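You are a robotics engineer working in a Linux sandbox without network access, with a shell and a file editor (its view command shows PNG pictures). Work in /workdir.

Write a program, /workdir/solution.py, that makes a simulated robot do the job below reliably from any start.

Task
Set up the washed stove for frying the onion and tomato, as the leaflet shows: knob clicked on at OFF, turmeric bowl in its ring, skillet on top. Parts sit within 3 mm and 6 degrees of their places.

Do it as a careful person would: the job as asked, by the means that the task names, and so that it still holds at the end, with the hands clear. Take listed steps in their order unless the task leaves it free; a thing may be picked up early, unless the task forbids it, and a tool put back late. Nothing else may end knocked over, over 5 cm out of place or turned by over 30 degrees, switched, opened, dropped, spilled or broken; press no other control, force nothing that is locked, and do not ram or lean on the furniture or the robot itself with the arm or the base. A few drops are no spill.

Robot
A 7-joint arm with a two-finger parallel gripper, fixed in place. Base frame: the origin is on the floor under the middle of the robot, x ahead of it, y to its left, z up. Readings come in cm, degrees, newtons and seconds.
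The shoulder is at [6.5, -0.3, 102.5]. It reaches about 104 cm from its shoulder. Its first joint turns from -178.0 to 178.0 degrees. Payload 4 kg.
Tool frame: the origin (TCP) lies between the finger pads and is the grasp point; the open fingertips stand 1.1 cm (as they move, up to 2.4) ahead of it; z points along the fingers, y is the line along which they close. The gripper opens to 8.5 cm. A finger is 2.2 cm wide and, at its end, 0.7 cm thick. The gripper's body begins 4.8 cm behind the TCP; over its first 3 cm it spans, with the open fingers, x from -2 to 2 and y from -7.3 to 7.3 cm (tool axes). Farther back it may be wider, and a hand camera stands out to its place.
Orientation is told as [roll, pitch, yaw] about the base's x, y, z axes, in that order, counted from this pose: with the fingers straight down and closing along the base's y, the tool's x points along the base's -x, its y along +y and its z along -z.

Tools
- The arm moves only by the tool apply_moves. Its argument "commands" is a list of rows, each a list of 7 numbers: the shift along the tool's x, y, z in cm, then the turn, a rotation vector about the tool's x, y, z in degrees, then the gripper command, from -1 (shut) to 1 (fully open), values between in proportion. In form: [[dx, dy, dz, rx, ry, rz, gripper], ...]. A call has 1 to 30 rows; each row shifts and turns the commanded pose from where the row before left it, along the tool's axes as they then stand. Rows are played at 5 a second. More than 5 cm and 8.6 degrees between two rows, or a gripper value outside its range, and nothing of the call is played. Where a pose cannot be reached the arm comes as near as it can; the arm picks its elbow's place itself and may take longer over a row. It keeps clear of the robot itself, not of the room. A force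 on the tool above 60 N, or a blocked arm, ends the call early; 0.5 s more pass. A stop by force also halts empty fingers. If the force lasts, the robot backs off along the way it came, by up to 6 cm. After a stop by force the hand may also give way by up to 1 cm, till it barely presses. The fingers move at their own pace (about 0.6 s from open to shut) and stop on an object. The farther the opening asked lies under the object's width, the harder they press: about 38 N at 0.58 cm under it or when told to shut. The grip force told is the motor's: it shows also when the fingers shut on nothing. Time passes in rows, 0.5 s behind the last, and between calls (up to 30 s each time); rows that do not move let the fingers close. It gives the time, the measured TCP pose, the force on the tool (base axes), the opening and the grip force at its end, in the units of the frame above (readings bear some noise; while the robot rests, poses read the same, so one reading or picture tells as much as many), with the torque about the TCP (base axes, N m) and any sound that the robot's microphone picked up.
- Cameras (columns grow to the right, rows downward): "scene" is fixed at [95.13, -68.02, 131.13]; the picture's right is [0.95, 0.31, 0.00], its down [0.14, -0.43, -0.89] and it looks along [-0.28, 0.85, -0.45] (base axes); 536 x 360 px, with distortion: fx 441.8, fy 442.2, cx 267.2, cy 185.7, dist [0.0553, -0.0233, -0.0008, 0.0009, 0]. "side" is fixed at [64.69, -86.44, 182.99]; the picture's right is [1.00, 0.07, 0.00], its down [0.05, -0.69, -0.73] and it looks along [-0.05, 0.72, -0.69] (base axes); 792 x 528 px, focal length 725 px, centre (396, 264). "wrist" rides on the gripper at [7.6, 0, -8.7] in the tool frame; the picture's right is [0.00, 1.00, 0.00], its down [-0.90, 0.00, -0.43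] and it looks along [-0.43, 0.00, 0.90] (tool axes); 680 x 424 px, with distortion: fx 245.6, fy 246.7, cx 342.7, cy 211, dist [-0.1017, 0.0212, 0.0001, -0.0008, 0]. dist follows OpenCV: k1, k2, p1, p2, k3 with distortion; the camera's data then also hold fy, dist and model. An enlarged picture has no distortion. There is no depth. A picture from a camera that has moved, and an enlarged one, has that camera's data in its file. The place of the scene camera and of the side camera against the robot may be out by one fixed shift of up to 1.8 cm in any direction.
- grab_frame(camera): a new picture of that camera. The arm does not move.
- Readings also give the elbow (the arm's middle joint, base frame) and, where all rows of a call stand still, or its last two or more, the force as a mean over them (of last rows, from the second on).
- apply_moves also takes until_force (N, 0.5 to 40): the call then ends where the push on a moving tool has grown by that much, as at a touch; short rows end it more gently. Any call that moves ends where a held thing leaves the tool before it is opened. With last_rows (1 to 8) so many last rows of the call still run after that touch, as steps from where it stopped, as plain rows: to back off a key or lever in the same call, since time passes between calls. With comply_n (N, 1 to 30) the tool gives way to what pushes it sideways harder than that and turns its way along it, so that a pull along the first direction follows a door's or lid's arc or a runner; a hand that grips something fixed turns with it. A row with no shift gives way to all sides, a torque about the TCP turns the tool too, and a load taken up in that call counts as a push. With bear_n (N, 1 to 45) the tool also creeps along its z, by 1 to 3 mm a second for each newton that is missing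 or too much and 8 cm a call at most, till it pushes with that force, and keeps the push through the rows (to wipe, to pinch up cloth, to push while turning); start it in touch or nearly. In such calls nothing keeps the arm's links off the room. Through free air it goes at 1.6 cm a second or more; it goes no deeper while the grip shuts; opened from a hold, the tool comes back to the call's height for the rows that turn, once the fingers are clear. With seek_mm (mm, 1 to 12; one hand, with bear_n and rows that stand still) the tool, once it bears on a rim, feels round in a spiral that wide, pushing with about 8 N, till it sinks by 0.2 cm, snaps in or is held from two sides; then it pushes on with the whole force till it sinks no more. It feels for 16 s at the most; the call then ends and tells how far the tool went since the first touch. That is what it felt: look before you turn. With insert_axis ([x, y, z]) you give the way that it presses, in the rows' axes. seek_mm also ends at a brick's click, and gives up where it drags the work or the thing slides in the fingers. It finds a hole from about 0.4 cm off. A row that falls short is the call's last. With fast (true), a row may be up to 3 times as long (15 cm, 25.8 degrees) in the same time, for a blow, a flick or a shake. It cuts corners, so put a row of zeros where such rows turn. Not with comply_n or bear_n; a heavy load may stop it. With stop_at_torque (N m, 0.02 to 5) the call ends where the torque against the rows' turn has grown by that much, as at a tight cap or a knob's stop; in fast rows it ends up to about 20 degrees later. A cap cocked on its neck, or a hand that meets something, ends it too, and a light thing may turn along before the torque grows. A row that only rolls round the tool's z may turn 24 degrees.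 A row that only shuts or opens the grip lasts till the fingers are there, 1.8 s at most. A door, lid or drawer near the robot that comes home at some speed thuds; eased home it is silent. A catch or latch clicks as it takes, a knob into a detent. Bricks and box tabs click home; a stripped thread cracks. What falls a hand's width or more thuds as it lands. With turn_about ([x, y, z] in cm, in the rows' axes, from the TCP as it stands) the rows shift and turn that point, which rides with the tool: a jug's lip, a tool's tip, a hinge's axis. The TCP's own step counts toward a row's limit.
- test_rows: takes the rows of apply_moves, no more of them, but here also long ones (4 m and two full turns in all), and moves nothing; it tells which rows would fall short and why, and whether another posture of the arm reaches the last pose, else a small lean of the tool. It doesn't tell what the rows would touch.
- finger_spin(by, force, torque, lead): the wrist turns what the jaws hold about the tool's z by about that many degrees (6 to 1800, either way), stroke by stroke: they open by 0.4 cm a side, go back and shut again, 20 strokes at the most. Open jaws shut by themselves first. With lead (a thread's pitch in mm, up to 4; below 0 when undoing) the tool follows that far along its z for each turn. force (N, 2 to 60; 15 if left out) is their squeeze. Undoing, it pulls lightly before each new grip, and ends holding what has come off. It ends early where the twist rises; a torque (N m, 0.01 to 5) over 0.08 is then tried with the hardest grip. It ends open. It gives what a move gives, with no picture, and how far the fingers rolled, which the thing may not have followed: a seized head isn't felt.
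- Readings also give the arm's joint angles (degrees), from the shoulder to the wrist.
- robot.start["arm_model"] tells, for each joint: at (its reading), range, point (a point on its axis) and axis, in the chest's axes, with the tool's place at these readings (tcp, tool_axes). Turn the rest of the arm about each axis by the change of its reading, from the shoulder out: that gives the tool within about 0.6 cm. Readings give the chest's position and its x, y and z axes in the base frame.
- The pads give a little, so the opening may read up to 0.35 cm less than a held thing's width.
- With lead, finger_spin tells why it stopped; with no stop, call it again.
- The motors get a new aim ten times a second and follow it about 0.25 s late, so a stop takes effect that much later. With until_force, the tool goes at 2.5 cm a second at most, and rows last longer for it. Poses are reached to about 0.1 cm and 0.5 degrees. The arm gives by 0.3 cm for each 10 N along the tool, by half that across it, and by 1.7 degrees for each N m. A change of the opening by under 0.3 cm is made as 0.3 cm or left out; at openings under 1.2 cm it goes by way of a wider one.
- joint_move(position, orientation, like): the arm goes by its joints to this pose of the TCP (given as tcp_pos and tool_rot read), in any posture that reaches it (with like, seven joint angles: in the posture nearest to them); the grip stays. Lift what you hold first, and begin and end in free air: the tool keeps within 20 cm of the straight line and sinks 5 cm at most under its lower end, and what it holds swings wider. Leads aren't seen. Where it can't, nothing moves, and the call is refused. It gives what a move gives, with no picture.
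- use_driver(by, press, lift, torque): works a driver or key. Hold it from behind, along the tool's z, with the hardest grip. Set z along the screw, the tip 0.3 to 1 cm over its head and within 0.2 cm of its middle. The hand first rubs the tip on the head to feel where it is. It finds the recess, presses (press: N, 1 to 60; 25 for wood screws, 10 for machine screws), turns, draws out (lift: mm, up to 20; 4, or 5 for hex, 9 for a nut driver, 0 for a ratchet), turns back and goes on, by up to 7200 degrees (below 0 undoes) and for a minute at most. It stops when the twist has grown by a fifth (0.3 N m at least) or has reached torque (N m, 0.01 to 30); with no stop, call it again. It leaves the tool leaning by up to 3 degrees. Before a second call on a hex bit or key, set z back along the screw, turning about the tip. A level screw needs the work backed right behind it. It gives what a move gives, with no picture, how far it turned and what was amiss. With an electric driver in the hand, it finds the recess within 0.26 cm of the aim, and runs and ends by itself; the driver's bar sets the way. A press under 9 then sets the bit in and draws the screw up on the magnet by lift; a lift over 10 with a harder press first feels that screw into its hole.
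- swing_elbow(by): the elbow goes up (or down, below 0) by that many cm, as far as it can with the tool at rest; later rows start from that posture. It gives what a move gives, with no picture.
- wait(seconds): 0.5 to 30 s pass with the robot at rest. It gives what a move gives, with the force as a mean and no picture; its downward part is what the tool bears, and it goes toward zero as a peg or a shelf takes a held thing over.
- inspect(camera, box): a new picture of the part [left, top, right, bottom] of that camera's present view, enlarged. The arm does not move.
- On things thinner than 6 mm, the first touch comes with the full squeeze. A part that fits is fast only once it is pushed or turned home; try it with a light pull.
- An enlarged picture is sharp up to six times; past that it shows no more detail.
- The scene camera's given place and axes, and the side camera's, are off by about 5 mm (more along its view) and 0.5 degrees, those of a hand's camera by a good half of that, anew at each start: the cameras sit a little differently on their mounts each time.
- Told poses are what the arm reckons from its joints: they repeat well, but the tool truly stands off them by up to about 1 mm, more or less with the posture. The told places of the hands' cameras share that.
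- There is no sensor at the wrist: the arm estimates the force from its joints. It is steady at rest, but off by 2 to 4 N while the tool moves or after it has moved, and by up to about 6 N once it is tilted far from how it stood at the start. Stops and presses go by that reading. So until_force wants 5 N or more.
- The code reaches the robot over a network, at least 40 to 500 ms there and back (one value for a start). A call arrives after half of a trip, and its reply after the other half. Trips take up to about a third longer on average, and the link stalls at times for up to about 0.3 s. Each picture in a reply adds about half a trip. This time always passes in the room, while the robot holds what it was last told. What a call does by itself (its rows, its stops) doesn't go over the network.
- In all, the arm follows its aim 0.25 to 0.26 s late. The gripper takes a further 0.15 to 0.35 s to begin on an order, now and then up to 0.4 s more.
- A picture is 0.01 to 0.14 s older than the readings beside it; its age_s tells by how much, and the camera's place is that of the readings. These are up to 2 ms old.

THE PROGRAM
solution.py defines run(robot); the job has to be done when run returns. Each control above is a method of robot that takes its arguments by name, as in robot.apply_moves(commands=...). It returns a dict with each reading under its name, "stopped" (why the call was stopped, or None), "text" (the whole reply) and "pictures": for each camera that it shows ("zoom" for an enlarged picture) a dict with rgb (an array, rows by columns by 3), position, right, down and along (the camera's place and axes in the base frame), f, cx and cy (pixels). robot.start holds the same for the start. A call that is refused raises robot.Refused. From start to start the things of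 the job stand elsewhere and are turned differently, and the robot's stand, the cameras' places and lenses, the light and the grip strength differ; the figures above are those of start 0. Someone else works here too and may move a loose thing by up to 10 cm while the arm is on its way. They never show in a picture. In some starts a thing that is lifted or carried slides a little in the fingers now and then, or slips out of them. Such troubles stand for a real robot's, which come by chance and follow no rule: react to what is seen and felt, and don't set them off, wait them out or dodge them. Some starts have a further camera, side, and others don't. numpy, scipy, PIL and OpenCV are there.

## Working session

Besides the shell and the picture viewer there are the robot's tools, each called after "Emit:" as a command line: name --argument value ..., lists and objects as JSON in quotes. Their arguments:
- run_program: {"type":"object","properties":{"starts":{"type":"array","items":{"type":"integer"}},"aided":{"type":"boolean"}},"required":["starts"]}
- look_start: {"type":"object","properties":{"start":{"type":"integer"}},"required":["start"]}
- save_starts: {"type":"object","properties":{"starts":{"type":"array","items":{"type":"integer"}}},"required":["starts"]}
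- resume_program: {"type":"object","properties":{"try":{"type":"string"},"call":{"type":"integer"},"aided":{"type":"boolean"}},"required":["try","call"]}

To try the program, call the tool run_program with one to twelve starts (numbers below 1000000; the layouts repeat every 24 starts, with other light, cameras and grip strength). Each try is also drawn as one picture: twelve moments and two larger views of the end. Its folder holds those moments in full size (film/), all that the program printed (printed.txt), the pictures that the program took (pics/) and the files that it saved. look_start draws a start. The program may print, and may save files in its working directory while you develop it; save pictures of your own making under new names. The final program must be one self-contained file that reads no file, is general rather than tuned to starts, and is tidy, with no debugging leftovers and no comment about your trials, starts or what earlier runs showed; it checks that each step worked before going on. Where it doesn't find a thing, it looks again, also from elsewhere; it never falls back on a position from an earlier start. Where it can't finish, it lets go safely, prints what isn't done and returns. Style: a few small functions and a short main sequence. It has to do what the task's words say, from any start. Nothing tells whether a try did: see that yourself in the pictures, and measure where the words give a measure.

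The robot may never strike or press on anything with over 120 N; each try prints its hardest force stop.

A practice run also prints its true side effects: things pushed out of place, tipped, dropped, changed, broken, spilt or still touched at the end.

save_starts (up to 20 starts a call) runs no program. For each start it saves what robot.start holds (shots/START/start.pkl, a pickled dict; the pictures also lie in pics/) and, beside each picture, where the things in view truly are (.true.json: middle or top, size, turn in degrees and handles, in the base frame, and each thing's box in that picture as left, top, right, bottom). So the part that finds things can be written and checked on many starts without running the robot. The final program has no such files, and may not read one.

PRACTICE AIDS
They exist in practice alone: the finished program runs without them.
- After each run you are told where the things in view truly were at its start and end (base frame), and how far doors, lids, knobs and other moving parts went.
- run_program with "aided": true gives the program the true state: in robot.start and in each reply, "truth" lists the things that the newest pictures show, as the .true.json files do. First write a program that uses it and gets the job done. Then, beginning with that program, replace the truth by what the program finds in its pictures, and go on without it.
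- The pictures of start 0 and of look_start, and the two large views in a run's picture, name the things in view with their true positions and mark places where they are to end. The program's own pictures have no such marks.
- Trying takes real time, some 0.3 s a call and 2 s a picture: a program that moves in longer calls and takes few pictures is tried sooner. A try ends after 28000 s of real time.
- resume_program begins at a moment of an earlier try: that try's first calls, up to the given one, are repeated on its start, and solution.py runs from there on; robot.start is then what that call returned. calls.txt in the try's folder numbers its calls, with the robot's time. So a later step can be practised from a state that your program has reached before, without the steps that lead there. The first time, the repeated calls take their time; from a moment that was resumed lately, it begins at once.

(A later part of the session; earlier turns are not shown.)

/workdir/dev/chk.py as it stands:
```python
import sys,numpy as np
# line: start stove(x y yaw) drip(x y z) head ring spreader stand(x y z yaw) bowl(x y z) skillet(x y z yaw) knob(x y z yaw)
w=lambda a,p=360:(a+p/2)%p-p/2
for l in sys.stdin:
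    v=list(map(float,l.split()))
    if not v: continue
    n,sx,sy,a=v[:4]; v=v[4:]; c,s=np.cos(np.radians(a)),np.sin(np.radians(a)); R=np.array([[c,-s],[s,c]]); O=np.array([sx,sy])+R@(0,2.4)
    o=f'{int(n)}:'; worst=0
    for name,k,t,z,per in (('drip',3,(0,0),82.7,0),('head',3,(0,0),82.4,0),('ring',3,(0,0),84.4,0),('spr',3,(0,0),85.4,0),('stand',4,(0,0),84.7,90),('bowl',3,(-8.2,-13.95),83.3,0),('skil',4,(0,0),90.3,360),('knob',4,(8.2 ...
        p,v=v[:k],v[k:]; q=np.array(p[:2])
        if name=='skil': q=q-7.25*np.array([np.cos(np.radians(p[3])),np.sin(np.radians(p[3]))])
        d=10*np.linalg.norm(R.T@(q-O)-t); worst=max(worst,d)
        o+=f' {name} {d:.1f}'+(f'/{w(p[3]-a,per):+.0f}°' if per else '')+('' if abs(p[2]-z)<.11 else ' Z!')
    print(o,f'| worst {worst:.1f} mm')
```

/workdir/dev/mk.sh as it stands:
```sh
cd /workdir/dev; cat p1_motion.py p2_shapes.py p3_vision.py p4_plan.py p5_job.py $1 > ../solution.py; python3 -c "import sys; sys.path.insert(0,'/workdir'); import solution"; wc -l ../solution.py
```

```bash
cd /workdir/dev && python3 chk.py <<'EOF'
168 58.4 30.1 -45 60.0 31.8 82.7 60.1 31.8 82.4 60.1 31.8 84.4 60.1 31.8 85.4 60.0 31.9 84.7 -135 44.4 27.7 83.3 65.1 26.7 90.3 -45 55.8 15.9 83.5 -46
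169 68.1 33.2 -45 69.7 34.9 82.7 69.7 34.9 82.4 69.7 34.9 84.4 69.6 35.0 85.4 69.7 35.0 84.7 -134 54.0 30.7 83.3 74.9 29.7 90.3 -45 65.5 19.0 83.5 -45
170 54.7 45.4 -44 56.4 47.2 82.7 56.4 47.1 82.4 56.4 47.2 84.4 56.4 47.2 85.4 56.4 47.1 84.7 136 40.8 42.8 83.3 61.4 42.0 90.3 -45 52.3 31.1 83.5 -45
171 62.6 41.7 -44 64.2 43.3 82.7 64.3 43.4 82.4 64.3 43.3 84.4 64.4 43.3 85.4 64.2 43.4 84.7 46 48.7 39.1 83.3 69.6 38.4 90.3 -44 60.2 27.4 83.5 -45
172 64.8 28.7 -46 66.5 30.3 82.7 66.5 30.4 82.4 66.5 30.4 84.4 66.5 30.4 85.4 66.5 30.4 84.7 -136 50.8 26.6 83.3 71.4 25.0 90.3 -47 61.9 14.5 83.5 -47
173 54.9 33.7 -45 56.6 35.4 82.7 56.6 35.3 82.4 56.7 35.3 84.4 56.6 35.3 85.4 56.5 35.5 84.7 -135 40.9 31.4 83.3 61.6 30.3 90.3 -45 52.3 19.5 83.5 -46
174 58.4 37.2 -45 60.0 39.0 82.7 60.1 38.9 82.4 60.1 39.0 84.4 60.1 39.1 85.4 60.1 38.8 84.7 45 44.4 34.9 83.3 65.1 33.8 90.3 -45 55.8 23.0 83.5 -45
175 63.5 27.5 -43 65.1 29.2 82.7 65.1 29.2 82.4 65.1 29.3 84.4 65.1 29.3 85.4 65.0 29.3 84.7 47 49.5 24.6 83.3 70.3 24.1 90.3 -43 61.3 13.2 83.5 -43
176 66.1 24.2 -44 67.8 26.1 82.7 67.8 26.0 82.4 67.8 26.1 84.4 67.9 26.1 85.4 67.8 26.1 84.7 -134 52.3 21.8 83.3 73.0 21.1 90.3 -44 63.8 10.0 83.5 -45
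177 55.7 27.6 -44 57.4 29.3 82.7 57.4 29.3 82.4 57.5 29.3 84.4 57.5 29.3 85.4 57.4 29.2 84.7 136 41.8 25.1 83.3 62.4 24.2 90.3 -45 53.3 13.4 83.5 -43
178 65.5 30.1 -45 67.2 31.8 82.7 67.2 31.8 82.4 67.2 31.8 84.4 67.2 31.8 85.4 67.2 31.8 84.7 45 51.5 27.8 83.3 72.3 26.7 90.3 -46 62.9 15.9 83.5 -44
179 56.9 27.6 -45 58.5 29.3 82.7 58.5 29.3 82.4 58.5 29.3 84.4 58.6 29.3 85.4 58.5 29.4 84.7 135 42.8 25.2 83.3 63.7 24.0 90.3 -45 54.2 13.4 83.5 -47
EOF
cmp /workdir/solution.py /workdir/runs/041_start176/solution.py && echo same
```

```text
168: drip 1.0 head 0.0 ring 0.0 spr 0.0 stand 1.4/+0° bowl 0.5 skil 1.3/+0° knob 0.2/-1° | worst 1.4 mm
169: drip 1.0 head 1.0 ring 1.0 spr 2.2 stand 1.4/+1° bowl 1.9 skil 0.7/+0° knob 0.2/+0° | worst 2.2 mm
170: drip 0.8 head 0.4 ring 0.8 spr 0.8 stand 0.4/+0° bowl 0.3 skil 0.9/-1° knob 0.5/-1° | worst 0.9 mm
171: drip 1.4 head 0.4 ring 1.3 spr 1.8 stand 0.7/+0° bowl 0.3 skil 1.2/+0° knob 0.5/-1° | worst 1.8 mm
172: drip 0.7 head 0.4 ring 0.4 spr 0.4 stand 0.4/+0° bowl 0.3 skil 1.0/-1° knob 0.5/-1° | worst 1.0 mm
173: drip 0.0 head 1.0 ring 1.4 spr 1.0 stand 1.4/+0° bowl 0.8 skil 1.3/+0° knob 0.2/-1° | worst 1.4 mm
174: drip 1.4 head 0.0 ring 1.0 spr 2.0 stand 1.0/+0° bowl 0.8 skil 1.3/+0° knob 0.2/+0° | worst 2.0 mm
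175: drip 0.7 head 0.7 ring 0.6 spr 0.6 stand 1.4/+0° bowl 1.3 skil 2.5/+0° knob 0.8/+0° | worst 2.5 mm
176: drip 1.8 head 0.8 ring 1.8 spr 2.2 stand 1.8/+0° bowl 2.4 skil 2.1/+0° knob 0.9/-1° | worst 2.4 mm
177: drip 0.4 head 0.4 ring 1.4 spr 1.4 stand 1.3/+0° bowl 1.1 skil 0.9/-1° knob 0.6/+1° | worst 1.4 mm
178: drip 0.0 head 0.0 ring 0.0 spr 0.0 stand 0.0/+0° bowl 0.8 skil 1.4/-1° knob 0.2/+1° | worst 1.4 mm
179: drip 1.0 head 1.0 ring 1.0 spr 0.0 stand 1.4/+0° bowl 1.4 skil 1.7/+0° knob 0.8/-2° | worst 1.7 mm
same
```

View /workdir/runs/041_start176/film.png

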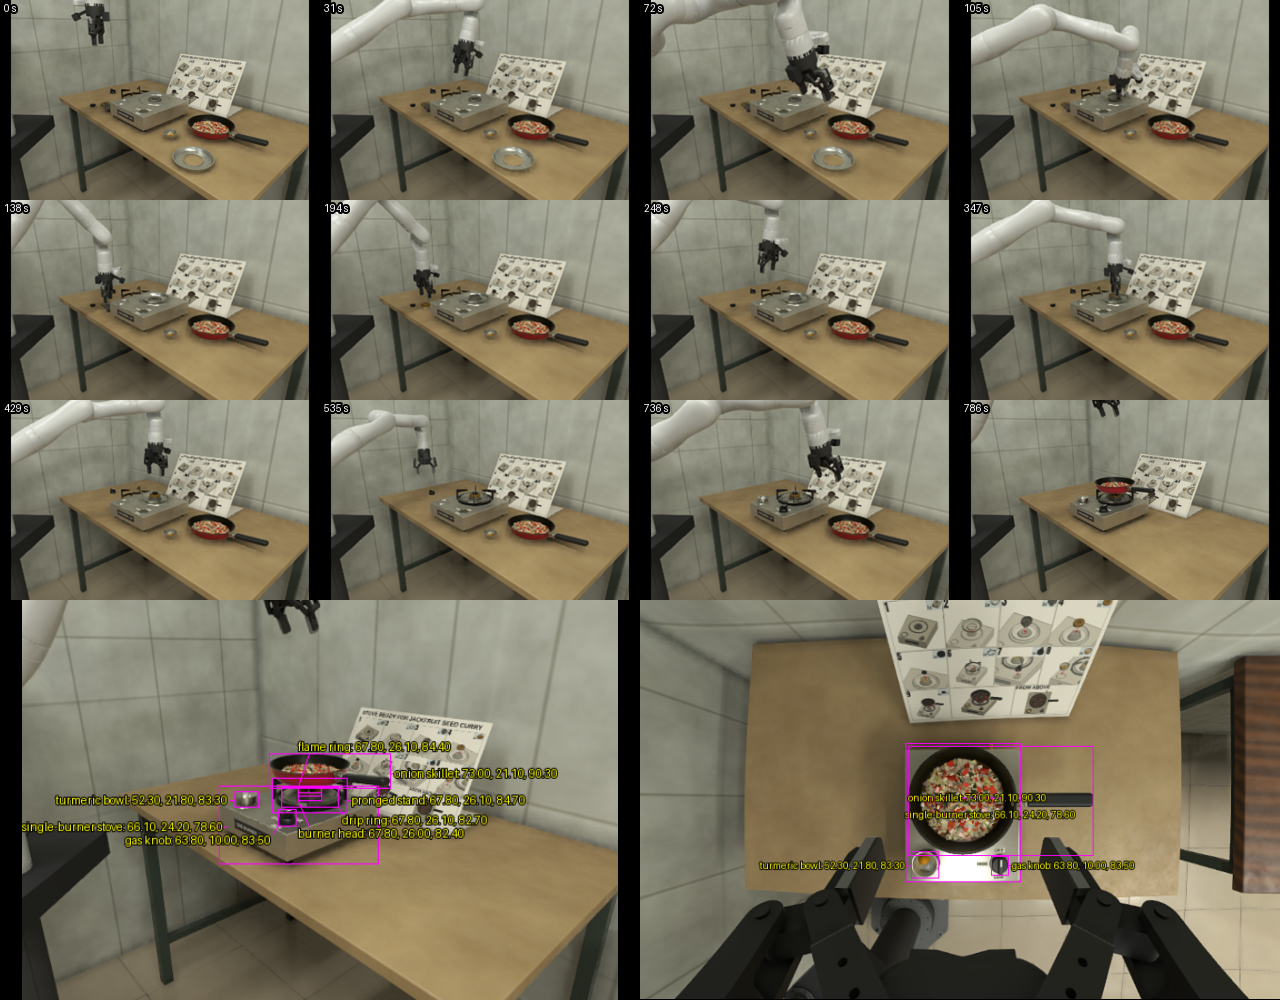

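Emit:
run_program --starts '[180,181,182,183,184,185,186,187,188,189,190,191]'

```text
start 180: the program ran to its end; ended at 547 s after 313 calls; force stops 0; side effects: none; picture: runs/042_start180/film.png
truly, at the start (base frame, cm): single-burner stove middle [59.0, 31.6, 78.6], turned -44.0 degrees; drip ring middle [80.0, -5.0, 74.7], turned -135.0 degrees; burner head middle [38.1, 37.3, 75.8], turned -146.0 degrees; flame ring middle [23.3, 42.3, 74.7], turned -159.0 degrees; flame spreader middle [23.0, 61.3, 74.8], turned -27.0 degrees; pronged stand middle [42.8, 54.3, 76.7], turned -35.0 degrees; turmeric bowl middle [71.2, 6.9, 75.3], turned -171.0 degrees; onion skillet middle [95.8, 17.3, 76.8], turned 38.0 degrees; gas knob middle [14.2, 53.6, 75.3], turned 38.0 degrees
truly, at the end (base frame, cm): single-burner stove middle [59.0, 31.6, 78.6], turned -44.0 degrees; drip ring middle [60.8, 33.4, 82.7], turned -74.0 degrees; burner head middle [60.7, 33.3, 82.4], turned 140.0 degrees; flame ring middle [60.8, 33.3, 84.4], turned 153.0 degrees; flame spreader middle [60.8, 33.3, 85.4], turned -71.0 degrees; pronged stand middle [60.9, 33.3, 84.7], turned -134.0 degrees; turmeric bowl middle [45.2, 29.1, 83.3], turned -138.0 degrees; onion skillet middle [66.1, 28.3, 90.3], turned -45.0 degrees; gas knob middle [56.6, 17.3, 83.5], turned -43.0 degrees
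The skillet slipped out of the fingers.
The stove is set up.

start 181: the program ran to its end; ended at 583 s after 307 calls; force stops 0; side effects: none; picture: runs/042_start181/film.png
truly, at the start (base frame, cm): single-burner stove middle [67.3, 31.7, 78.6], turned -45.0 degrees; drip ring middle [87.2, -6.9, 74.7], turned -46.0 degrees; burner head middle [29.7, 45.2, 75.8], turned 73.0 degrees; flame ring middle [39.8, 29.5, 74.7], turned -45.0 degrees; flame spreader middle [32.2, 66.2, 74.8], turned -77.0 degrees; pronged stand middle [53.0, 52.7, 76.7], turned 129.0 degrees; turmeric bowl middle [75.4, 6.8, 75.3], turned -89.0 degrees; onion skillet middle [99.1, 11.1, 76.8], turned -42.0 degrees; gas knob middle [34.8, 37.8, 75.3], turned -11.0 degrees
truly, at the end (base frame, cm): single-burner stove middle [67.3, 31.7, 78.6], turned -45.0 degrees; drip ring middle [69.1, 33.3, 82.7], turned -34.0 degrees; burner head middle [69.0, 33.4, 82.4], turned 41.0 degrees; flame ring middle [69.1, 33.4, 84.4], turned -121.0 degrees; flame spreader middle [69.1, 33.4, 85.4], turned -123.0 degrees; pronged stand middle [69.1, 33.5, 84.7], turned 45.0 degrees; turmeric bowl middle [53.4, 29.4, 83.3], turned -55.0 degrees; onion skillet middle [73.9, 28.3, 90.3], turned -46.0 degrees; gas knob middle [64.6, 17.5, 83.5], turned -47.0 degrees
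The flame ring slipped out of the fingers.
The stove is set up.

start 182: the program ran to its end; ended at 490 s after 286 calls; force stops 0; side effects: none; picture: runs/042_start182/film.png
truly, at the start (base frame, cm): single-burner stove middle [52.2, 25.8, 78.6], turned -36.0 degrees; drip ring middle [72.0, -11.3, 74.7], turned 79.0 degrees; burner head middle [7.2, 53.7, 75.8], turned -35.0 degrees; flame ring middle [24.0, 43.4, 74.7], turned 40.0 degrees; flame spreader middle [23.7, 66.5, 74.8], turned -178.0 degrees; pronged stand middle [38.1, 57.2, 76.7], turned -130.0 degrees; turmeric bowl middle [57.5, -0.1, 75.3], turned -134.0 degrees; onion skillet middle [88.0, 9.9, 76.8], turned -42.0 degrees; gas knob middle [16.0, 47.4, 75.3], turned -175.0 degrees
truly, at the end (base frame, cm): single-burner stove middle [52.2, 25.8, 78.6], turned -36.0 degrees; drip ring middle [53.6, 27.7, 82.7], turned 147.0 degrees; burner head middle [53.6, 27.7, 82.4], turned -106.0 degrees; flame ring middle [53.6, 27.8, 84.4], turned -21.0 degrees; flame spreader middle [53.6, 27.7, 85.4], turned 130.0 degrees; pronged stand middle [53.5, 27.8, 84.7], turned 144.0 degrees; turmeric bowl middle [38.6, 21.2, 83.3], turned -81.0 degrees; onion skillet middle [59.3, 23.4, 90.3], turned -37.0 degrees; gas knob middle [51.8, 11.3, 83.5], turned -37.0 degrees
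The pronged stand slipped out of the fingers.
The stove is set up.

start 183: the program ran to its end; ended at 547 s after 291 calls; force stops 0; side effects: none; picture: runs/042_start183/film.png
truly, at the start (base frame, cm): single-burner stove middle [59.3, 23.2, 78.6], turned -45.0 degrees; drip ring middle [74.4, -11.8, 74.7], turned 150.0 degrees; burner head middle [36.7, 28.2, 75.8], turned 27.0 degrees; flame ring middle [32.4, 37.1, 74.7], turned -2.0 degrees; flame spreader middle [21.8, 43.8, 74.8], turned 133.0 degrees; pronged stand middle [46.8, 50.3, 76.7], turned -73.0 degrees; turmeric bowl middle [63.5, -1.0, 75.3], turned -54.0 degrees; onion skillet middle [90.3, 6.9, 76.8], turned -38.0 degrees; gas knob middle [24.9, 51.3, 75.3], turned 174.0 degrees
truly, at the end (base frame, cm): single-burner stove middle [59.3, 23.2, 78.6], turned -45.0 degrees; drip ring middle [61.1, 24.9, 82.7], turned 162.0 degrees; burner head middle [61.0, 24.9, 82.4], turned 56.0 degrees; flame ring middle [61.1, 24.8, 84.4], turned -32.0 degrees; flame spreader middle [61.2, 24.8, 85.4], turned 88.0 degrees; pronged stand middle [61.0, 24.8, 84.7], turned -135.0 degrees; turmeric bowl middle [45.4, 20.9, 83.3], turned -13.0 degrees; onion skillet middle [66.0, 19.7, 90.3], turned -45.0 degrees; gas knob middle [56.7, 9.0, 83.5], turned -46.0 degrees
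The stove is set up.

start 184: the program ran to its end; ended at 473 s after 289 calls; force stops 0; side effects: none; picture: runs/042_start184/film.png
truly, at the start (base frame, cm): single-burner stove middle [61.6, 31.6, 78.6], turned -45.0 degrees; drip ring middle [88.8, -10.2, 74.7], turned 138.0 degrees; burner head middle [45.1, 41.8, 75.8], turned -124.0 degrees; flame ring middle [27.2, 41.1, 74.7], turned 134.0 degrees; flame spreader middle [35.4, 48.7, 74.8], turned 157.0 degrees; pronged stand middle [50.5, 63.2, 76.7], turned -124.0 degrees; turmeric bowl middle [71.5, 11.3, 75.3], turned 58.0 degrees; onion skillet middle [95.3, 16.6, 76.8], turned -39.0 degrees; gas knob middle [28.6, 53.7, 75.3], turned -105.0 degrees
truly, at the end (base frame, cm): single-burner stove middle [61.6, 31.6, 78.6], turned -45.0 degrees; drip ring middle [63.3, 33.4, 82.7], turned 140.0 degrees; burner head middle [63.3, 33.4, 82.4], turned 162.0 degrees; flame ring middle [63.3, 33.4, 84.4], turned 105.0 degrees; flame spreader middle [63.3, 33.4, 85.4], turned 128.0 degrees; pronged stand middle [63.2, 33.4, 84.7], turned -135.0 degrees; turmeric bowl middle [47.6, 29.2, 83.3], turned 88.0 degrees; onion skillet middle [68.5, 28.2, 90.3], turned -45.0 degrees; gas knob middle [59.0, 17.4, 83.5], turned -44.0 degrees
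The stove is set up.

start 185: the program ran to its end; ended at 438 s after 261 calls; force stops 0; side effects: none; picture: runs/042_start185/film.png
truly, at the start (base frame, cm): single-burner stove middle [59.5, 24.1, 78.6], turned -44.0 degrees; drip ring middle [79.1, -12.0, 74.7], turned 136.0 degrees; burner head middle [27.4, 32.8, 75.8], turned 62.0 degrees; flame ring middle [36.0, 37.0, 74.7], turned -148.0 degrees; flame spreader middle [28.2, 49.6, 74.8], turned -72.0 degrees; pronged stand middle [47.6, 48.7, 76.7], turned -124.0 degrees; turmeric bowl middle [67.3, 3.4, 75.3], turned 176.0 degrees; onion skillet middle [91.9, 2.2, 76.8], turned -45.0 degrees; gas knob middle [34.3, 60.8, 75.3], turned -24.0 degrees
truly, at the end (base frame, cm): single-burner stove middle [59.5, 24.1, 78.6], turned -44.0 degrees; drip ring middle [61.2, 25.8, 82.7], turned -160.0 degrees; burner head middle [61.2, 25.8, 82.4], turned 33.0 degrees; flame ring middle [61.2, 25.8, 84.4], turned -162.0 degrees; flame spreader middle [61.2, 25.8, 85.4], turned -104.0 degrees; pronged stand middle [61.1, 26.0, 84.7], turned 136.0 degrees; turmeric bowl middle [45.6, 21.5, 83.3], turned -137.0 degrees; onion skillet middle [66.3, 20.9, 90.3], turned -44.0 degrees; gas knob middle [57.2, 9.9, 83.5], turned -43.0 degrees
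The stove is set up.

start 186: the program ran to its end; ended at 599 s after 298 calls; force stops 0; side effects: none; picture: runs/042_start186/film.png
truly, at the start (base frame, cm): single-burner stove middle [55.1, 37.3, 78.6], turned -39.0 degrees; drip ring middle [75.3, -0.4, 74.7], turned -5.0 degrees; burner head middle [30.4, 41.6, 75.8], turned -133.0 degrees; flame ring middle [21.5, 52.0, 74.7], turned -121.0 degrees; flame spreader middle [41.3, 78.4, 74.8], turned 166.0 degrees; pronged stand middle [40.3, 59.8, 76.7], turned -45.0 degrees; turmeric bowl middle [62.8, 17.0, 75.3], turned 46.0 degrees; onion skillet middle [89.3, 19.3, 76.8], turned -38.0 degrees; gas knob middle [24.7, 63.6, 75.3], turned -78.0 degrees
truly, at the end (base frame, cm): single-burner stove middle [55.1, 37.3, 78.6], turned -39.0 degrees; drip ring middle [56.6, 39.1, 82.7], turned 21.0 degrees; burner head middle [56.6, 39.2, 82.4], turned -159.0 degrees; flame ring middle [56.7, 39.1, 84.4], turned -159.0 degrees; flame spreader middle [56.7, 39.1, 85.4], turned -78.0 degrees; pronged stand middle [56.6, 39.3, 84.7], turned -129.0 degrees; turmeric bowl middle [41.5, 33.6, 83.3], turned 129.0 degrees; onion skillet middle [62.2, 34.5, 90.3], turned -39.0 degrees; gas knob middle [53.9, 22.9, 83.5], turned -40.0 degrees
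The stove is set up.

start 187: the program ran to its end; ended at 469 s after 282 calls; force stops 0; side effects: none; picture: runs/042_start187/film.png
truly, at the start (base frame, cm): single-burner stove middle [62.7, 22.5, 78.6], turned -42.0 degrees; drip ring middle [86.5, -13.4, 74.7], turned -131.0 degrees; burner head middle [42.8, 30.1, 75.8], turned -69.0 degrees; flame ring middle [33.9, 35.5, 74.7], turned 161.0 degrees; flame spreader middle [32.3, 63.1, 74.8], turned -137.0 degrees; pronged stand middle [52.0, 49.6, 76.7], turned -59.0 degrees; turmeric bowl middle [74.8, -2.8, 75.3], turned 120.0 degrees; onion skillet middle [95.9, 6.9, 76.8], turned -44.0 degrees; gas knob middle [28.8, 50.8, 75.3], turned -106.0 degrees
truly, at the end (base frame, cm): single-burner stove middle [62.7, 22.5, 78.6], turned -42.0 degrees; drip ring middle [64.3, 24.2, 82.7], turned -152.0 degrees; burner head middle [64.4, 24.3, 82.4], turned -49.0 degrees; flame ring middle [64.5, 24.3, 84.4], turned 130.0 degrees; flame spreader middle [64.5, 24.3, 85.4], turned 168.0 degrees; pronged stand middle [64.4, 24.2, 84.7], turned -133.0 degrees; turmeric bowl middle [49.1, 19.5, 83.3], turned 152.0 degrees; onion skillet middle [69.8, 19.5, 90.3], turned -42.0 degrees; gas knob middle [60.8, 8.2, 83.5], turned -41.0 degrees
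The stove is set up.

start 188: the program ran to its end; ended at 506 s after 317 calls; force stops 0; side effects: none; picture: runs/042_start188/film.png
truly, at the start (base frame, cm): single-burner stove middle [57.9, 36.2, 78.6], turned -46.0 degrees; drip ring middle [78.1, 1.2, 74.7], turned 35.0 degrees; burner head middle [35.2, 44.6, 75.8], turned -13.0 degrees; flame ring middle [22.8, 53.9, 74.7], turned -89.0 degrees; flame spreader middle [44.5, 47.9, 74.8], turned 161.0 degrees; pronged stand middle [47.5, 64.9, 76.7], turned 50.0 degrees; turmeric bowl middle [63.0, 13.4, 75.3], turned -108.0 degrees; onion skillet middle [93.4, 17.0, 76.8], turned -40.0 degrees; gas knob middle [29.6, 63.9, 75.3], turned -128.0 degrees
truly, at the end (base frame, cm): single-burner stove middle [57.9, 36.2, 78.6], turned -46.0 degrees; drip ring middle [59.5, 37.8, 82.7], turned 70.0 degrees; burner head middle [59.6, 37.9, 82.4], turned -44.0 degrees; flame ring middle [59.6, 38.0, 84.4], turned -135.0 degrees; flame spreader middle [59.7, 38.0, 85.4], turned 57.0 degrees; pronged stand middle [59.6, 37.8, 84.7], turned -46.0 degrees; turmeric bowl middle [43.9, 34.1, 83.3], turned -54.0 degrees; onion skillet middle [64.6, 32.7, 90.3], turned -46.0 degrees; gas knob middle [55.1, 22.0, 83.5], turned -45.0 degrees
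The pronged stand slipped out of the fingers.
The stove is set up.

start 189: the program ran to its end; ended at 498 s after 289 calls; force stops 0; side effects: none; picture: runs/042_start189/film.png
truly, at the start (base frame, cm): single-burner stove middle [58.3, 31.6, 78.6], turned -45.0 degrees; drip ring middle [73.3, -6.0, 74.7], turned -157.0 degrees; burner head middle [34.2, 33.7, 75.8], turned -42.0 degrees; flame ring middle [25.5, 39.9, 74.7], turned -176.0 degrees; flame spreader middle [22.8, 53.8, 74.8], turned -21.0 degrees; pronged stand middle [43.5, 55.8, 76.7], turned 106.0 degrees; turmeric bowl middle [60.8, 5.6, 75.3], turned -63.0 degrees; onion skillet middle [90.8, 10.7, 76.8], turned -40.0 degrees; gas knob middle [20.1, 62.0, 75.3], turned 87.0 degrees
truly, at the end (base frame, cm): single-burner stove middle [58.3, 31.6, 78.6], turned -45.0 degrees; drip ring middle [60.1, 33.3, 82.7], turned -127.0 degrees; burner head middle [60.1, 33.3, 82.4], turned -14.0 degrees; flame ring middle [60.1, 33.3, 84.4], turned 153.0 degrees; flame spreader middle [60.2, 33.3, 85.4], turned -66.0 degrees; pronged stand middle [60.1, 33.3, 84.7], turned 45.0 degrees; turmeric bowl middle [44.5, 29.4, 83.3], turned -4.0 degrees; onion skillet middle [65.3, 28.2, 90.3], turned -45.0 degrees; gas knob middle [55.7, 17.4, 83.5], turned -46.0 degrees
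The stove is set up.

start 190: the program ran to its end; ended at 576 s after 292 calls; force stops 0; side effects: none; picture: runs/042_start190/film.png
truly, at the start (base frame, cm): single-burner stove middle [57.1, 44.8, 78.6], turned -43.0 degrees; drip ring middle [76.3, 0.0, 74.7], turned 53.0 degrees; burner head middle [26.8, 44.0, 75.8], turned -105.0 degrees; flame ring middle [18.9, 54.1, 74.7], turned -169.0 degrees; flame spreader middle [24.3, 61.5, 74.8], turned 101.0 degrees; pronged stand middle [42.4, 68.1, 76.7], turned -50.0 degrees; turmeric bowl middle [66.4, 16.1, 75.3], turned -162.0 degrees; onion skillet middle [86.1, 24.1, 76.8], turned -33.0 degrees; gas knob middle [17.2, 69.5, 75.3], turned 144.0 degrees
truly, at the end (base frame, cm): single-burner stove middle [57.1, 44.8, 78.6], turned -43.0 degrees; drip ring middle [58.7, 46.5, 82.7], turned 101.0 degrees; burner head middle [58.7, 46.5, 82.4], turned -118.0 degrees; flame ring middle [58.7, 46.5, 84.4], turned 159.0 degrees; flame spreader middle [58.8, 46.6, 85.4], turned 72.0 degrees; pronged stand middle [58.8, 46.6, 84.7], turned -133.0 degrees; turmeric bowl middle [43.2, 41.8, 83.3], turned -129.0 degrees; onion skillet middle [63.9, 41.4, 90.3], turned -44.0 degrees; gas knob middle [55.1, 30.5, 83.5], turned -43.0 degrees
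The stove is set up.

start 191: the program ran to its end; ended at 612 s after 311 calls; force stops 0; side effects: none; picture: runs/042_start191/film.png
truly, at the start (base frame, cm): single-burner stove middle [65.5, 23.1, 78.6], turned -45.0 degrees; drip ring middle [85.4, -18.3, 74.7], turned -42.0 degrees; burner head middle [39.3, 26.9, 75.8], turned -160.0 degrees; flame ring middle [31.6, 35.6, 74.7], turned 67.0 degrees; flame spreader middle [45.4, 14.7, 74.8], turned -54.0 degrees; pronged stand middle [51.4, 46.9, 76.7], turned -137.0 degrees; turmeric bowl middle [72.6, 2.4, 75.3], turned -64.0 degrees; onion skillet middle [97.3, 5.0, 76.8], turned -38.0 degrees; gas knob middle [25.4, 43.5, 75.3], turned 21.0 degrees
truly, at the end (base frame, cm): single-burner stove middle [65.5, 23.1, 78.6], turned -45.0 degrees; drip ring middle [67.2, 24.8, 82.7], turned -46.0 degrees; burner head middle [67.1, 24.8, 82.4], turned 168.0 degrees; flame ring middle [67.1, 24.9, 84.4], turned 23.0 degrees; flame spreader middle [67.1, 24.9, 85.4], turned -84.0 degrees; pronged stand middle [67.1, 24.9, 84.7], turned 135.0 degrees; turmeric bowl middle [51.3, 20.7, 83.3], turned -9.0 degrees; onion skillet middle [72.1, 19.5, 90.3], turned -46.0 degrees; gas knob middle [62.9, 8.9, 83.5], turned -44.0 degrees
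The pronged stand slipped out of the fingers.
The stove is set up.
```

```bash
cd /workdir/dev && python3 chk.py <<'EOF'
180 59.0 31.6 -44 60.8 33.4 82.7 60.7 33.3 82.4 60.8 33.3 84.4 60.8 33.3 85.4 60.9 33.3 84.7 -134 45.2 29.1 83.3 66.1 28.3 90.3 -45 56.6 17.3 83.5 -43
181 67.3 31.7 -45 69.1 33.3 82.7 69.0 33.4 82.4 69.1 33.4 84.4 69.1 33.4 85.4 69.1 33.5 84.7 45 53.4 29.4 83.3 73.9 28.3 90.3 -46 64.6 17.5 83.5 -47
182 52.2 25.8 -36 53.6 27.7 82.7 53.6 27.7 82.4 53.6 27.8 84.4 53.6 27.7 85.4 53.5 27.8 84.7 144 38.6 21.2 83.3 59.3 23.4 90.3 -37 51.8 11.3 83.5 -37
183 59.3 23.2 -45 61.1 24.9 82.7 61.0 24.9 82.4 61.1 24.8 84.4 61.2 24.8 85.4 61.0 24.8 84.7 -135 45.4 20.9 83.3 66.0 19.7 90.3 -45 56.7 9.0 83.5 -46
184 61.6 31.6 -45 63.3 33.4 82.7 63.3 33.4 82.4 63.3 33.4 84.4 63.3 33.4 85.4 63.2 33.4 84.7 -135 47.6 29.2 83.3 68.5 28.2 90.3 -45 59.0 17.4 83.5 -44
185 59.5 24.1 -44 61.2 25.8 82.7 61.2 25.8 82.4 61.2 25.8 84.4 61.2 25.8 85.4 61.1 26.0 84.7 136 45.6 21.5 83.3 66.3 20.9 90.3 -44 57.2 9.9 83.5 -43
186 55.1 37.3 -39 56.6 39.1 82.7 56.6 39.2 82.4 56.7 39.1 84.4 56.7 39.1 85.4 56.6 39.3 84.7 -129 41.5 33.6 83.3 62.2 34.5 90.3 -39 53.9 22.9 83.5 -40
187 62.7 22.5 -42 64.3 24.2 82.7 64.4 24.3 82.4 64.5 24.3 84.4 64.5 24.3 85.4 64.4 24.2 84.7 -133 49.1 19.5 83.3 69.8 19.5 90.3 -42 60.8 8.2 83.5 -41
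188 57.9 36.2 -46 59.5 37.8 82.7 59.6 37.9 82.4 59.6 38.0 84.4 59.7 38.0 85.4 59.6 37.8 84.7 -46 43.9 34.1 83.3 64.6 32.7 90.3 -46 55.1 22.0 83.5 -45
189 58.3 31.6 -45 60.1 33.3 82.7 60.1 33.3 82.4 60.1 33.3 84.4 60.2 33.3 85.4 60.1 33.3 84.7 45 44.5 29.4 83.3 65.3 28.2 90.3 -45 55.7 17.4 83.5 -46
190 57.1 44.8 -43 58.7 46.5 82.7 58.7 46.5 82.4 58.7 46.5 84.4 58.8 46.6 85.4 58.8 46.6 84.7 -133 43.2 41.8 83.3 63.9 41.4 90.3 -44 55.1 30.5 83.5 -43
191 65.5 23.1 -45 67.2 24.8 82.7 67.1 24.8 82.4 67.1 24.9 84.4 67.1 24.9 85.4 67.1 24.9 84.7 135 51.3 20.7 83.3 72.1 19.5 90.3 -46 62.9 8.9 83.5 -44
EOF
cmp /workdir/solution.py /workdir/runs/042_start191/solution.py && echo same; cat /workdir/runs/04[12]_*/printed.txt | sort | uniq -c; grep -l slipped /workdir/runs/04[12]_*/printed.txt | wc -l; grep -n "#" /workdir/solution.py | cut -c1-130; tail -32 /workdir/solution.py
```

```text
180: drip 1.5 head 0.4 ring 1.4 spr 1.4 stand 2.3/+0° bowl 1.7 skil 3.2/-1° knob 0.5/+1° | worst 3.2 mm
181: drip 1.4 head 0.0 ring 1.0 spr 1.0 stand 1.5/+0° bowl 0.9 skil 1.8/-1° knob 0.8/-2° | worst 1.8 mm
182: drip 0.4 head 0.4 ring 0.6 spr 0.4 stand 1.3/+0° bowl 1.9 skil 1.0/-1° knob 0.7/-1° | worst 1.9 mm
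183: drip 1.0 head 0.0 ring 1.4 spr 2.2 stand 1.0/+0° bowl 0.9 skil 1.4/+0° knob 0.2/-1° | worst 2.2 mm
184: drip 1.0 head 1.0 ring 1.0 spr 1.0 stand 1.4/+0° bowl 0.5 skil 0.8/+0° knob 0.2/+1° | worst 1.4 mm
185: drip 0.4 head 0.4 ring 0.4 spr 0.4 stand 1.9/+0° bowl 0.3 skil 1.4/+0° knob 0.9/+1° | worst 1.9 mm
186: drip 0.7 head 0.4 ring 1.1 spr 1.1 stand 1.4/+0° bowl 1.2 skil 1.1/+0° knob 0.8/-1° | worst 1.4 mm
187: drip 0.8 head 1.0 ring 1.9 spr 1.9 stand 1.3/-1° bowl 2.4 skil 1.3/+0° knob 0.4/+1° | worst 2.4 mm
188: drip 1.4 head 0.4 ring 1.4 spr 1.5 stand 0.7/+0° bowl 0.3 skil 0.8/+0° knob 0.7/+1° | worst 1.5 mm
189: drip 1.0 head 1.0 ring 1.0 spr 2.0 stand 1.0/+0° bowl 2.4 skil 1.8/+0° knob 0.2/-1° | worst 2.4 mm
190: drip 0.7 head 0.7 ring 0.7 spr 0.8 stand 0.8/+0° bowl 1.5 skil 1.3/-1° knob 1.2/+0° | worst 1.5 mm
191: drip 0.0 head 1.0 ring 1.4 spr 1.4 stand 1.4/+0° bowl 2.4 skil 1.6/-1° knob 0.2/+1° | worst 2.4 mm
same
      3 The flame ring slipped out of the fingers.
      2 The flame spreader slipped out of the fingers.
      2 The gas knob slipped out of the fingers.
      4 The pronged stand slipped out of the fingers.
      1 The skillet slipped out of the fingers.
     24 The stove is set up.
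8
17:# ---------------------------------------------------------------- poses
69:DOWN = np.diag([1.0, -1, -1, 1])    # fingers down, camera on the +x side
77:# ---------------------------------------------------------------- arm
80:WRIST = 30.95       # from the wrist's centre to the TCP
81:REACH = 72.2        # from the shoulder to the wrist's centre, elbow still a little bent
82:BEND = 109          # of the wrist, a little short of its stop
83:CLEAR = 97          # the empty hand travels with its TCP this high
86:TOLD_ZERO = np.diag([-1.0, 1, -1])      # the tool's axes when tool_rot reads zero
88:CAMERA_LEAN = 25.5  # the hand leans this much when its camera looks straight down
229:# ---------------------------------------------------------------- shapes
269:    section: list                   # outline (radius, height) of its round body
270:    rings: list                     # its round edges: (radius, height[, x, y])
272:    period: float = 0               # it looks the same after this turn; 0 if it is round
273:    patch: tuple = None             # a circle on it (radius, height), and its tint there against the table
274:    rod: tuple = None               # a round handle along x: its ends and radius
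320:FINGERS = Shape(        # the grey strips on the open fingers, in the tool frame
326:# ---------------------------------------------------------------- parts
330:    tool: np.ndarray    # the tool's pose in the part's frame
334:    final: bool         # good for seating the part, and not only for moving it
335:    play: float = 0.45  # how far off that width the shut fingers may be
365:    seat: np.ndarray = None     # its place in the stove's frame
366:    entry: float = 1            # height over its seat at which it is clear of the stove
368:    drop: float = -0.3          # height over its seat to which it is lowered, unless it touches first
369:    push: float = 0             # force that it may take to push it home
370:    guided: bool = True         # its seat centres it
371:    topple: float = 180         # how far it may lean after a fall
372:    detail: Shape = None        # more of its edges, where they are needed to tell which way up it lies
447:    grips=[replace(grip, cost=(heading / 50) ** 2)      # best across from the handle, which then stays in sight
451:SEARCH_ORDER = [SKILLET, STAND, DRIP_RING, FLAME_RING, HEAD, BOWL, KNOB, SPREADER]     # the most distinct first
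454:# ---------------------------------------------------------------- pictures
456:GRID = 0.2          # cell of a plan view
457:TABLE = 74.0        # height of the table top
774:# ---------------------------------------------------------------- planning
776:SAG = 0.15          # how far a carried part may sink, for each cm away from the fingers
921:# ---------------------------------------------------------------- looking
924:SLIDES = [(0.8, 0.3, 0.8, 10, 15, 10),      # how a part may move in the fingers: in any way,
925:          (0.4, 0.1, 0.4, 1, 12, 1),        # round the closing line,
926:          (0.3, 0.3, 0.6, 7, 2, 2)]         # or giving across the pads
1058:            for view in views * bool(middle[2] < self.stove[2, 3] - 2):     # the stove may stand in the way
1154:# ---------------------------------------------------------------- handling
            return True
        if misses and off[2] < 0.3 and not part.guided:
            lead = np.clip(lead - 0.6 * off[:2], -0.2, 0.2)
        misses += 1
    return False


def set_up(arm, scene):
    """Find the stove and the parts, and set the parts in the leaflet's order for as long as that works."""
    if not scene.find_stove():
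        return
    for spot in LOOKOUTS:
        if len(scene.places) < len(PARTS):
            scene.survey(place(scene.stove, (*spot, 0)))
    for part in PARTS:
        if not set_part(arm, scene, part):
            return


def run(robot):
    arm = Arm(robot)
    scene = Scene(arm)
    try:
        set_up(arm, scene)
    except robot.Refused as refusal:
        print("The robot refused a call:", refusal)
    if grips_something(arm):
        set_down(arm)
        let_go(arm, arm.gap + 1.5)
    arm.travel(arm.drawn_in(shifted(arm.tool, (0, 0, 10))))
    left = [part.name for part in PARTS if part not in scene.seated]
    print("Not in place: " + ", ".join(left) if left else "The stove is set up.")
```

View /workdir/runs/042_start180/film.png

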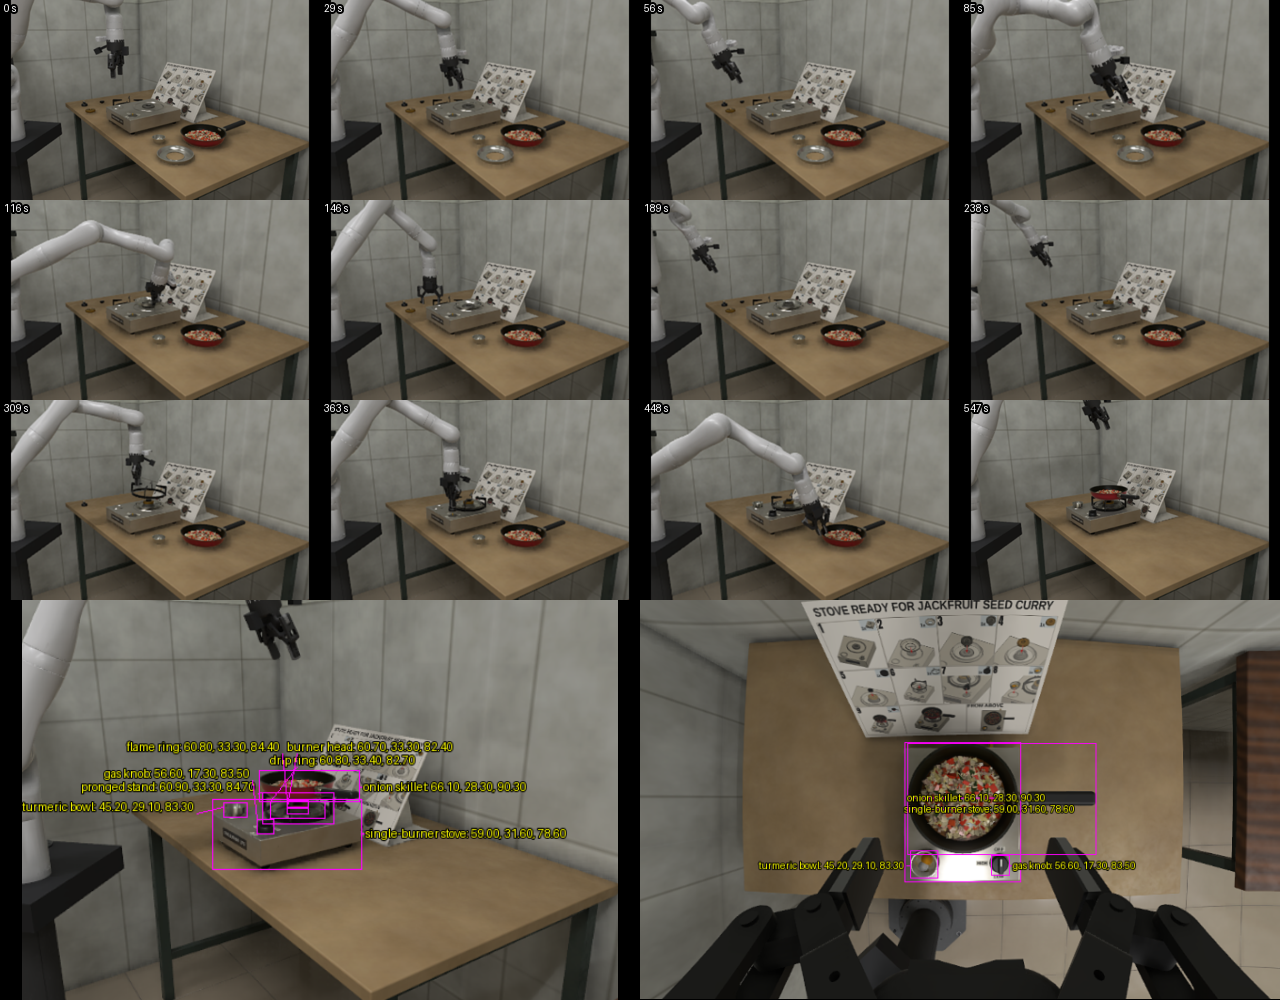

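```bash
cd /workdir && ls /tmp/bash_jobs.$UID/ | wc -l; ls /tmp/bash_jobs.$UID/$(ls -t /tmp/bash_jobs.$UID | sed -n 2p); tail -4 runs/042_start180/calls.txt; ls runs/042_start180/pics | tail -6; cat > solution.py <<'EOF'
def run(robot):
    for cam in ("wrist", "scene"):
        for t in robot.grab_frame(camera=cam).get("truth") or []:
            print(cam, {k: v for k, v in t.items() if k != "box"})
EOF
```

```text
1
c2fde3c76dfc
310 544.4 s apply_moves
311 544.5 s inspect
312 544.7 s inspect
313 547.1 s apply_moves
345_zoom.json
345_zoom.png
352_zoom.json
352_zoom.png
353_zoom.json
353_zoom.png
```

Emit:
resume_program --try "042_start180" --call 313 --aided true

```text
start 180: the program ran to its end; ended at 548 s after 2 calls; force stops 0; side effects: none; picture: runs/043_start180/film.png
truly, at the start (base frame, cm): single-burner stove middle [59.0, 31.6, 78.6], turned -44.0 degrees; drip ring middle [80.0, -5.0, 74.7], turned -135.0 degrees; burner head middle [38.1, 37.3, 75.8], turned -146.0 degrees; flame ring middle [23.3, 42.3, 74.7], turned -159.0 degrees; flame spreader middle [23.0, 61.3, 74.8], turned -27.0 degrees; pronged stand middle [42.8, 54.3, 76.7], turned -35.0 degrees; turmeric bowl middle [71.2, 6.9, 75.3], turned -171.0 degrees; onion skillet middle [95.8, 17.3, 76.8], turned 38.0 degrees; gas knob middle [14.2, 53.6, 75.3], turned 38.0 degrees
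truly, at the end (base frame, cm): single-burner stove middle [59.0, 31.6, 78.6], turned -44.0 degrees; drip ring middle [60.8, 33.4, 82.7], turned -74.0 degrees; burner head middle [60.7, 33.3, 82.4], turned 140.0 degrees; flame ring middle [60.8, 33.3, 84.4], turned 153.0 degrees; flame spreader middle [60.8, 33.3, 85.4], turned -71.0 degrees; pronged stand middle [60.9, 33.3, 84.7], turned -134.0 degrees; turmeric bowl middle [45.2, 29.1, 83.3], turned -138.0 degrees; onion skillet middle [66.1, 28.3, 90.3], turned -45.0 degrees; gas knob middle [56.6, 17.3, 83.5], turned -43.0 degrees
], 'yaw': -44.0, 'tilt': 0, 'foot_top_z': [74.0, 83.2]}
wrist {'name': 'drip ring', 'centre': [60.8, 33.4, 82.7], 'size': [14.4, 14.4, 1.5], 'yaw': -74.0, 'tilt': 0, 'foot_top_z': [82.0, 83.5]}
wrist {'name': 'burner head', 'centre': [60.7, 33.3, 82.4], 'size': [5.6, 5.6, 3.6], 'yaw': 140.0, 'tilt': 0, 'foot_top_z': [80.6, 84.2]}
wrist {'name': 'flame ring', 'centre': [60.8, 33.3, 84.4], 'size': [5.8, 5.8, 1.5], 'yaw': 153.0, 'tilt': 0, 'foot_top_z': [83.7, 85.2]}
wrist {'name': 'flame spreader', 'centre': [60.8, 33.3, 85.4], 'size': [3.0, 3.0, 1.6], 'yaw': -71.0, 'tilt': 0, 'foot_top_z': [84.6, 86.2]}
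wrist {'name': 'pronged stand', 'centre': [60.9, 33.3, 84.7], 'size': [17.6, 17.6, 5.5], 'yaw': -134.0, 'tilt': 0, 'foot_top_z': [82.0, 87.5]}
wrist {'name': 'turmeric bowl', 'centre': [45.2, 29.1, 83.3], 'size': [5.8, 5.8, 2.6], 'yaw': -138.0, 'tilt': 0, 'foot_top_z': [82.0, 84.6]}
wrist {'name': 'onion skillet', 'centre': [66.1, 28.3, 90.3], 'size': [34.3, 19.8, 5.6], 'yaw': -45.0, 'tilt': 0, 'foot_top_z': [87.5, 93.1], 'handles': [[73.0, 21.4, 91.2]]}
wrist {'name': 'gas knob', 'centre': [56.6, 17.3, 83.5], 'size': [3.8, 3.8, 2.6], 'yaw': -43.0, 'tilt': 0, 'foot_top_z': [82.2, 84.8]}
scene {'name': 'single-burner stove', 'centre': [59.0, 31.6, 78.6], 'size': [26.0, 32.2, 9.2], 'yaw': -44.0, 'tilt': 0, 'foot_top_z': [74.0, 83.2]}
scene {'name': 'drip ring', 'centre': [60.8, 33.4, 82.7], 'size': [14.4, 14.4, 1.5], 'yaw': -74.0, 'tilt': 0, 'foot_top_z': [82.0, 83.5]}
scene {'name': 'burner head', 'centre': [60.7, 33.3, 82.4], 'size': [5.6, 5.6, 3.6], 'yaw': 140.0, 'tilt': 0, 'foot_top_z': [80.6, 84.2]}
scene {'name': 'flame ring', 'centre': [60.8, 33.3, 84.4], 'size': [5.8, 5.8, 1.5], 'yaw': 153.0, 'tilt': 0, 'foot_top_z': [83.7, 85.2]}
scene {'name': 'flame spreader', 'centre': [60.8, 33.3, 85.4], 'size': [3.0, 3.0, 1.6], 'yaw': -71.0, 'tilt': 0, 'foot_top_z': [84.6, 86.2]}
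scene {'name': 'pronged stand', 'centre': [60.9, 33.3, 84.7], 'size': [17.6, 17.6, 5.5], 'yaw': -134.0, 'tilt': 0, 'foot_top_z': [82.0, 87.5]}
scene {'name': 'turmeric bowl', 'centre': [45.2, 29.1, 83.3], 'size': [5.8, 5.8, 2.6], 'yaw': -138.0, 'tilt': 0, 'foot_top_z': [82.0, 84.6]}
scene {'name': 'onion skillet', 'centre': [66.1, 28.3, 90.3], 'size': [34.3, 19.8, 5.6], 'yaw': -45.0, 'tilt': 0, 'foot_top_z': [87.5, 93.1], 'handles': [[73.0, 21.4, 91.2]]}
scene {'name': 'gas knob', 'centre': [56.6, 17.3, 83.5], 'size': [3.8, 3.8, 2.6], 'yaw': -43.0, 'tilt': 0, 'foot_top_z': [82.2, 84.8]}
```

```bash
cd /workdir/dev && sh mk.sh && cmp ../solution.py sol_040.py && echo restored
```

```text
1323 ../solution.py
restored
```

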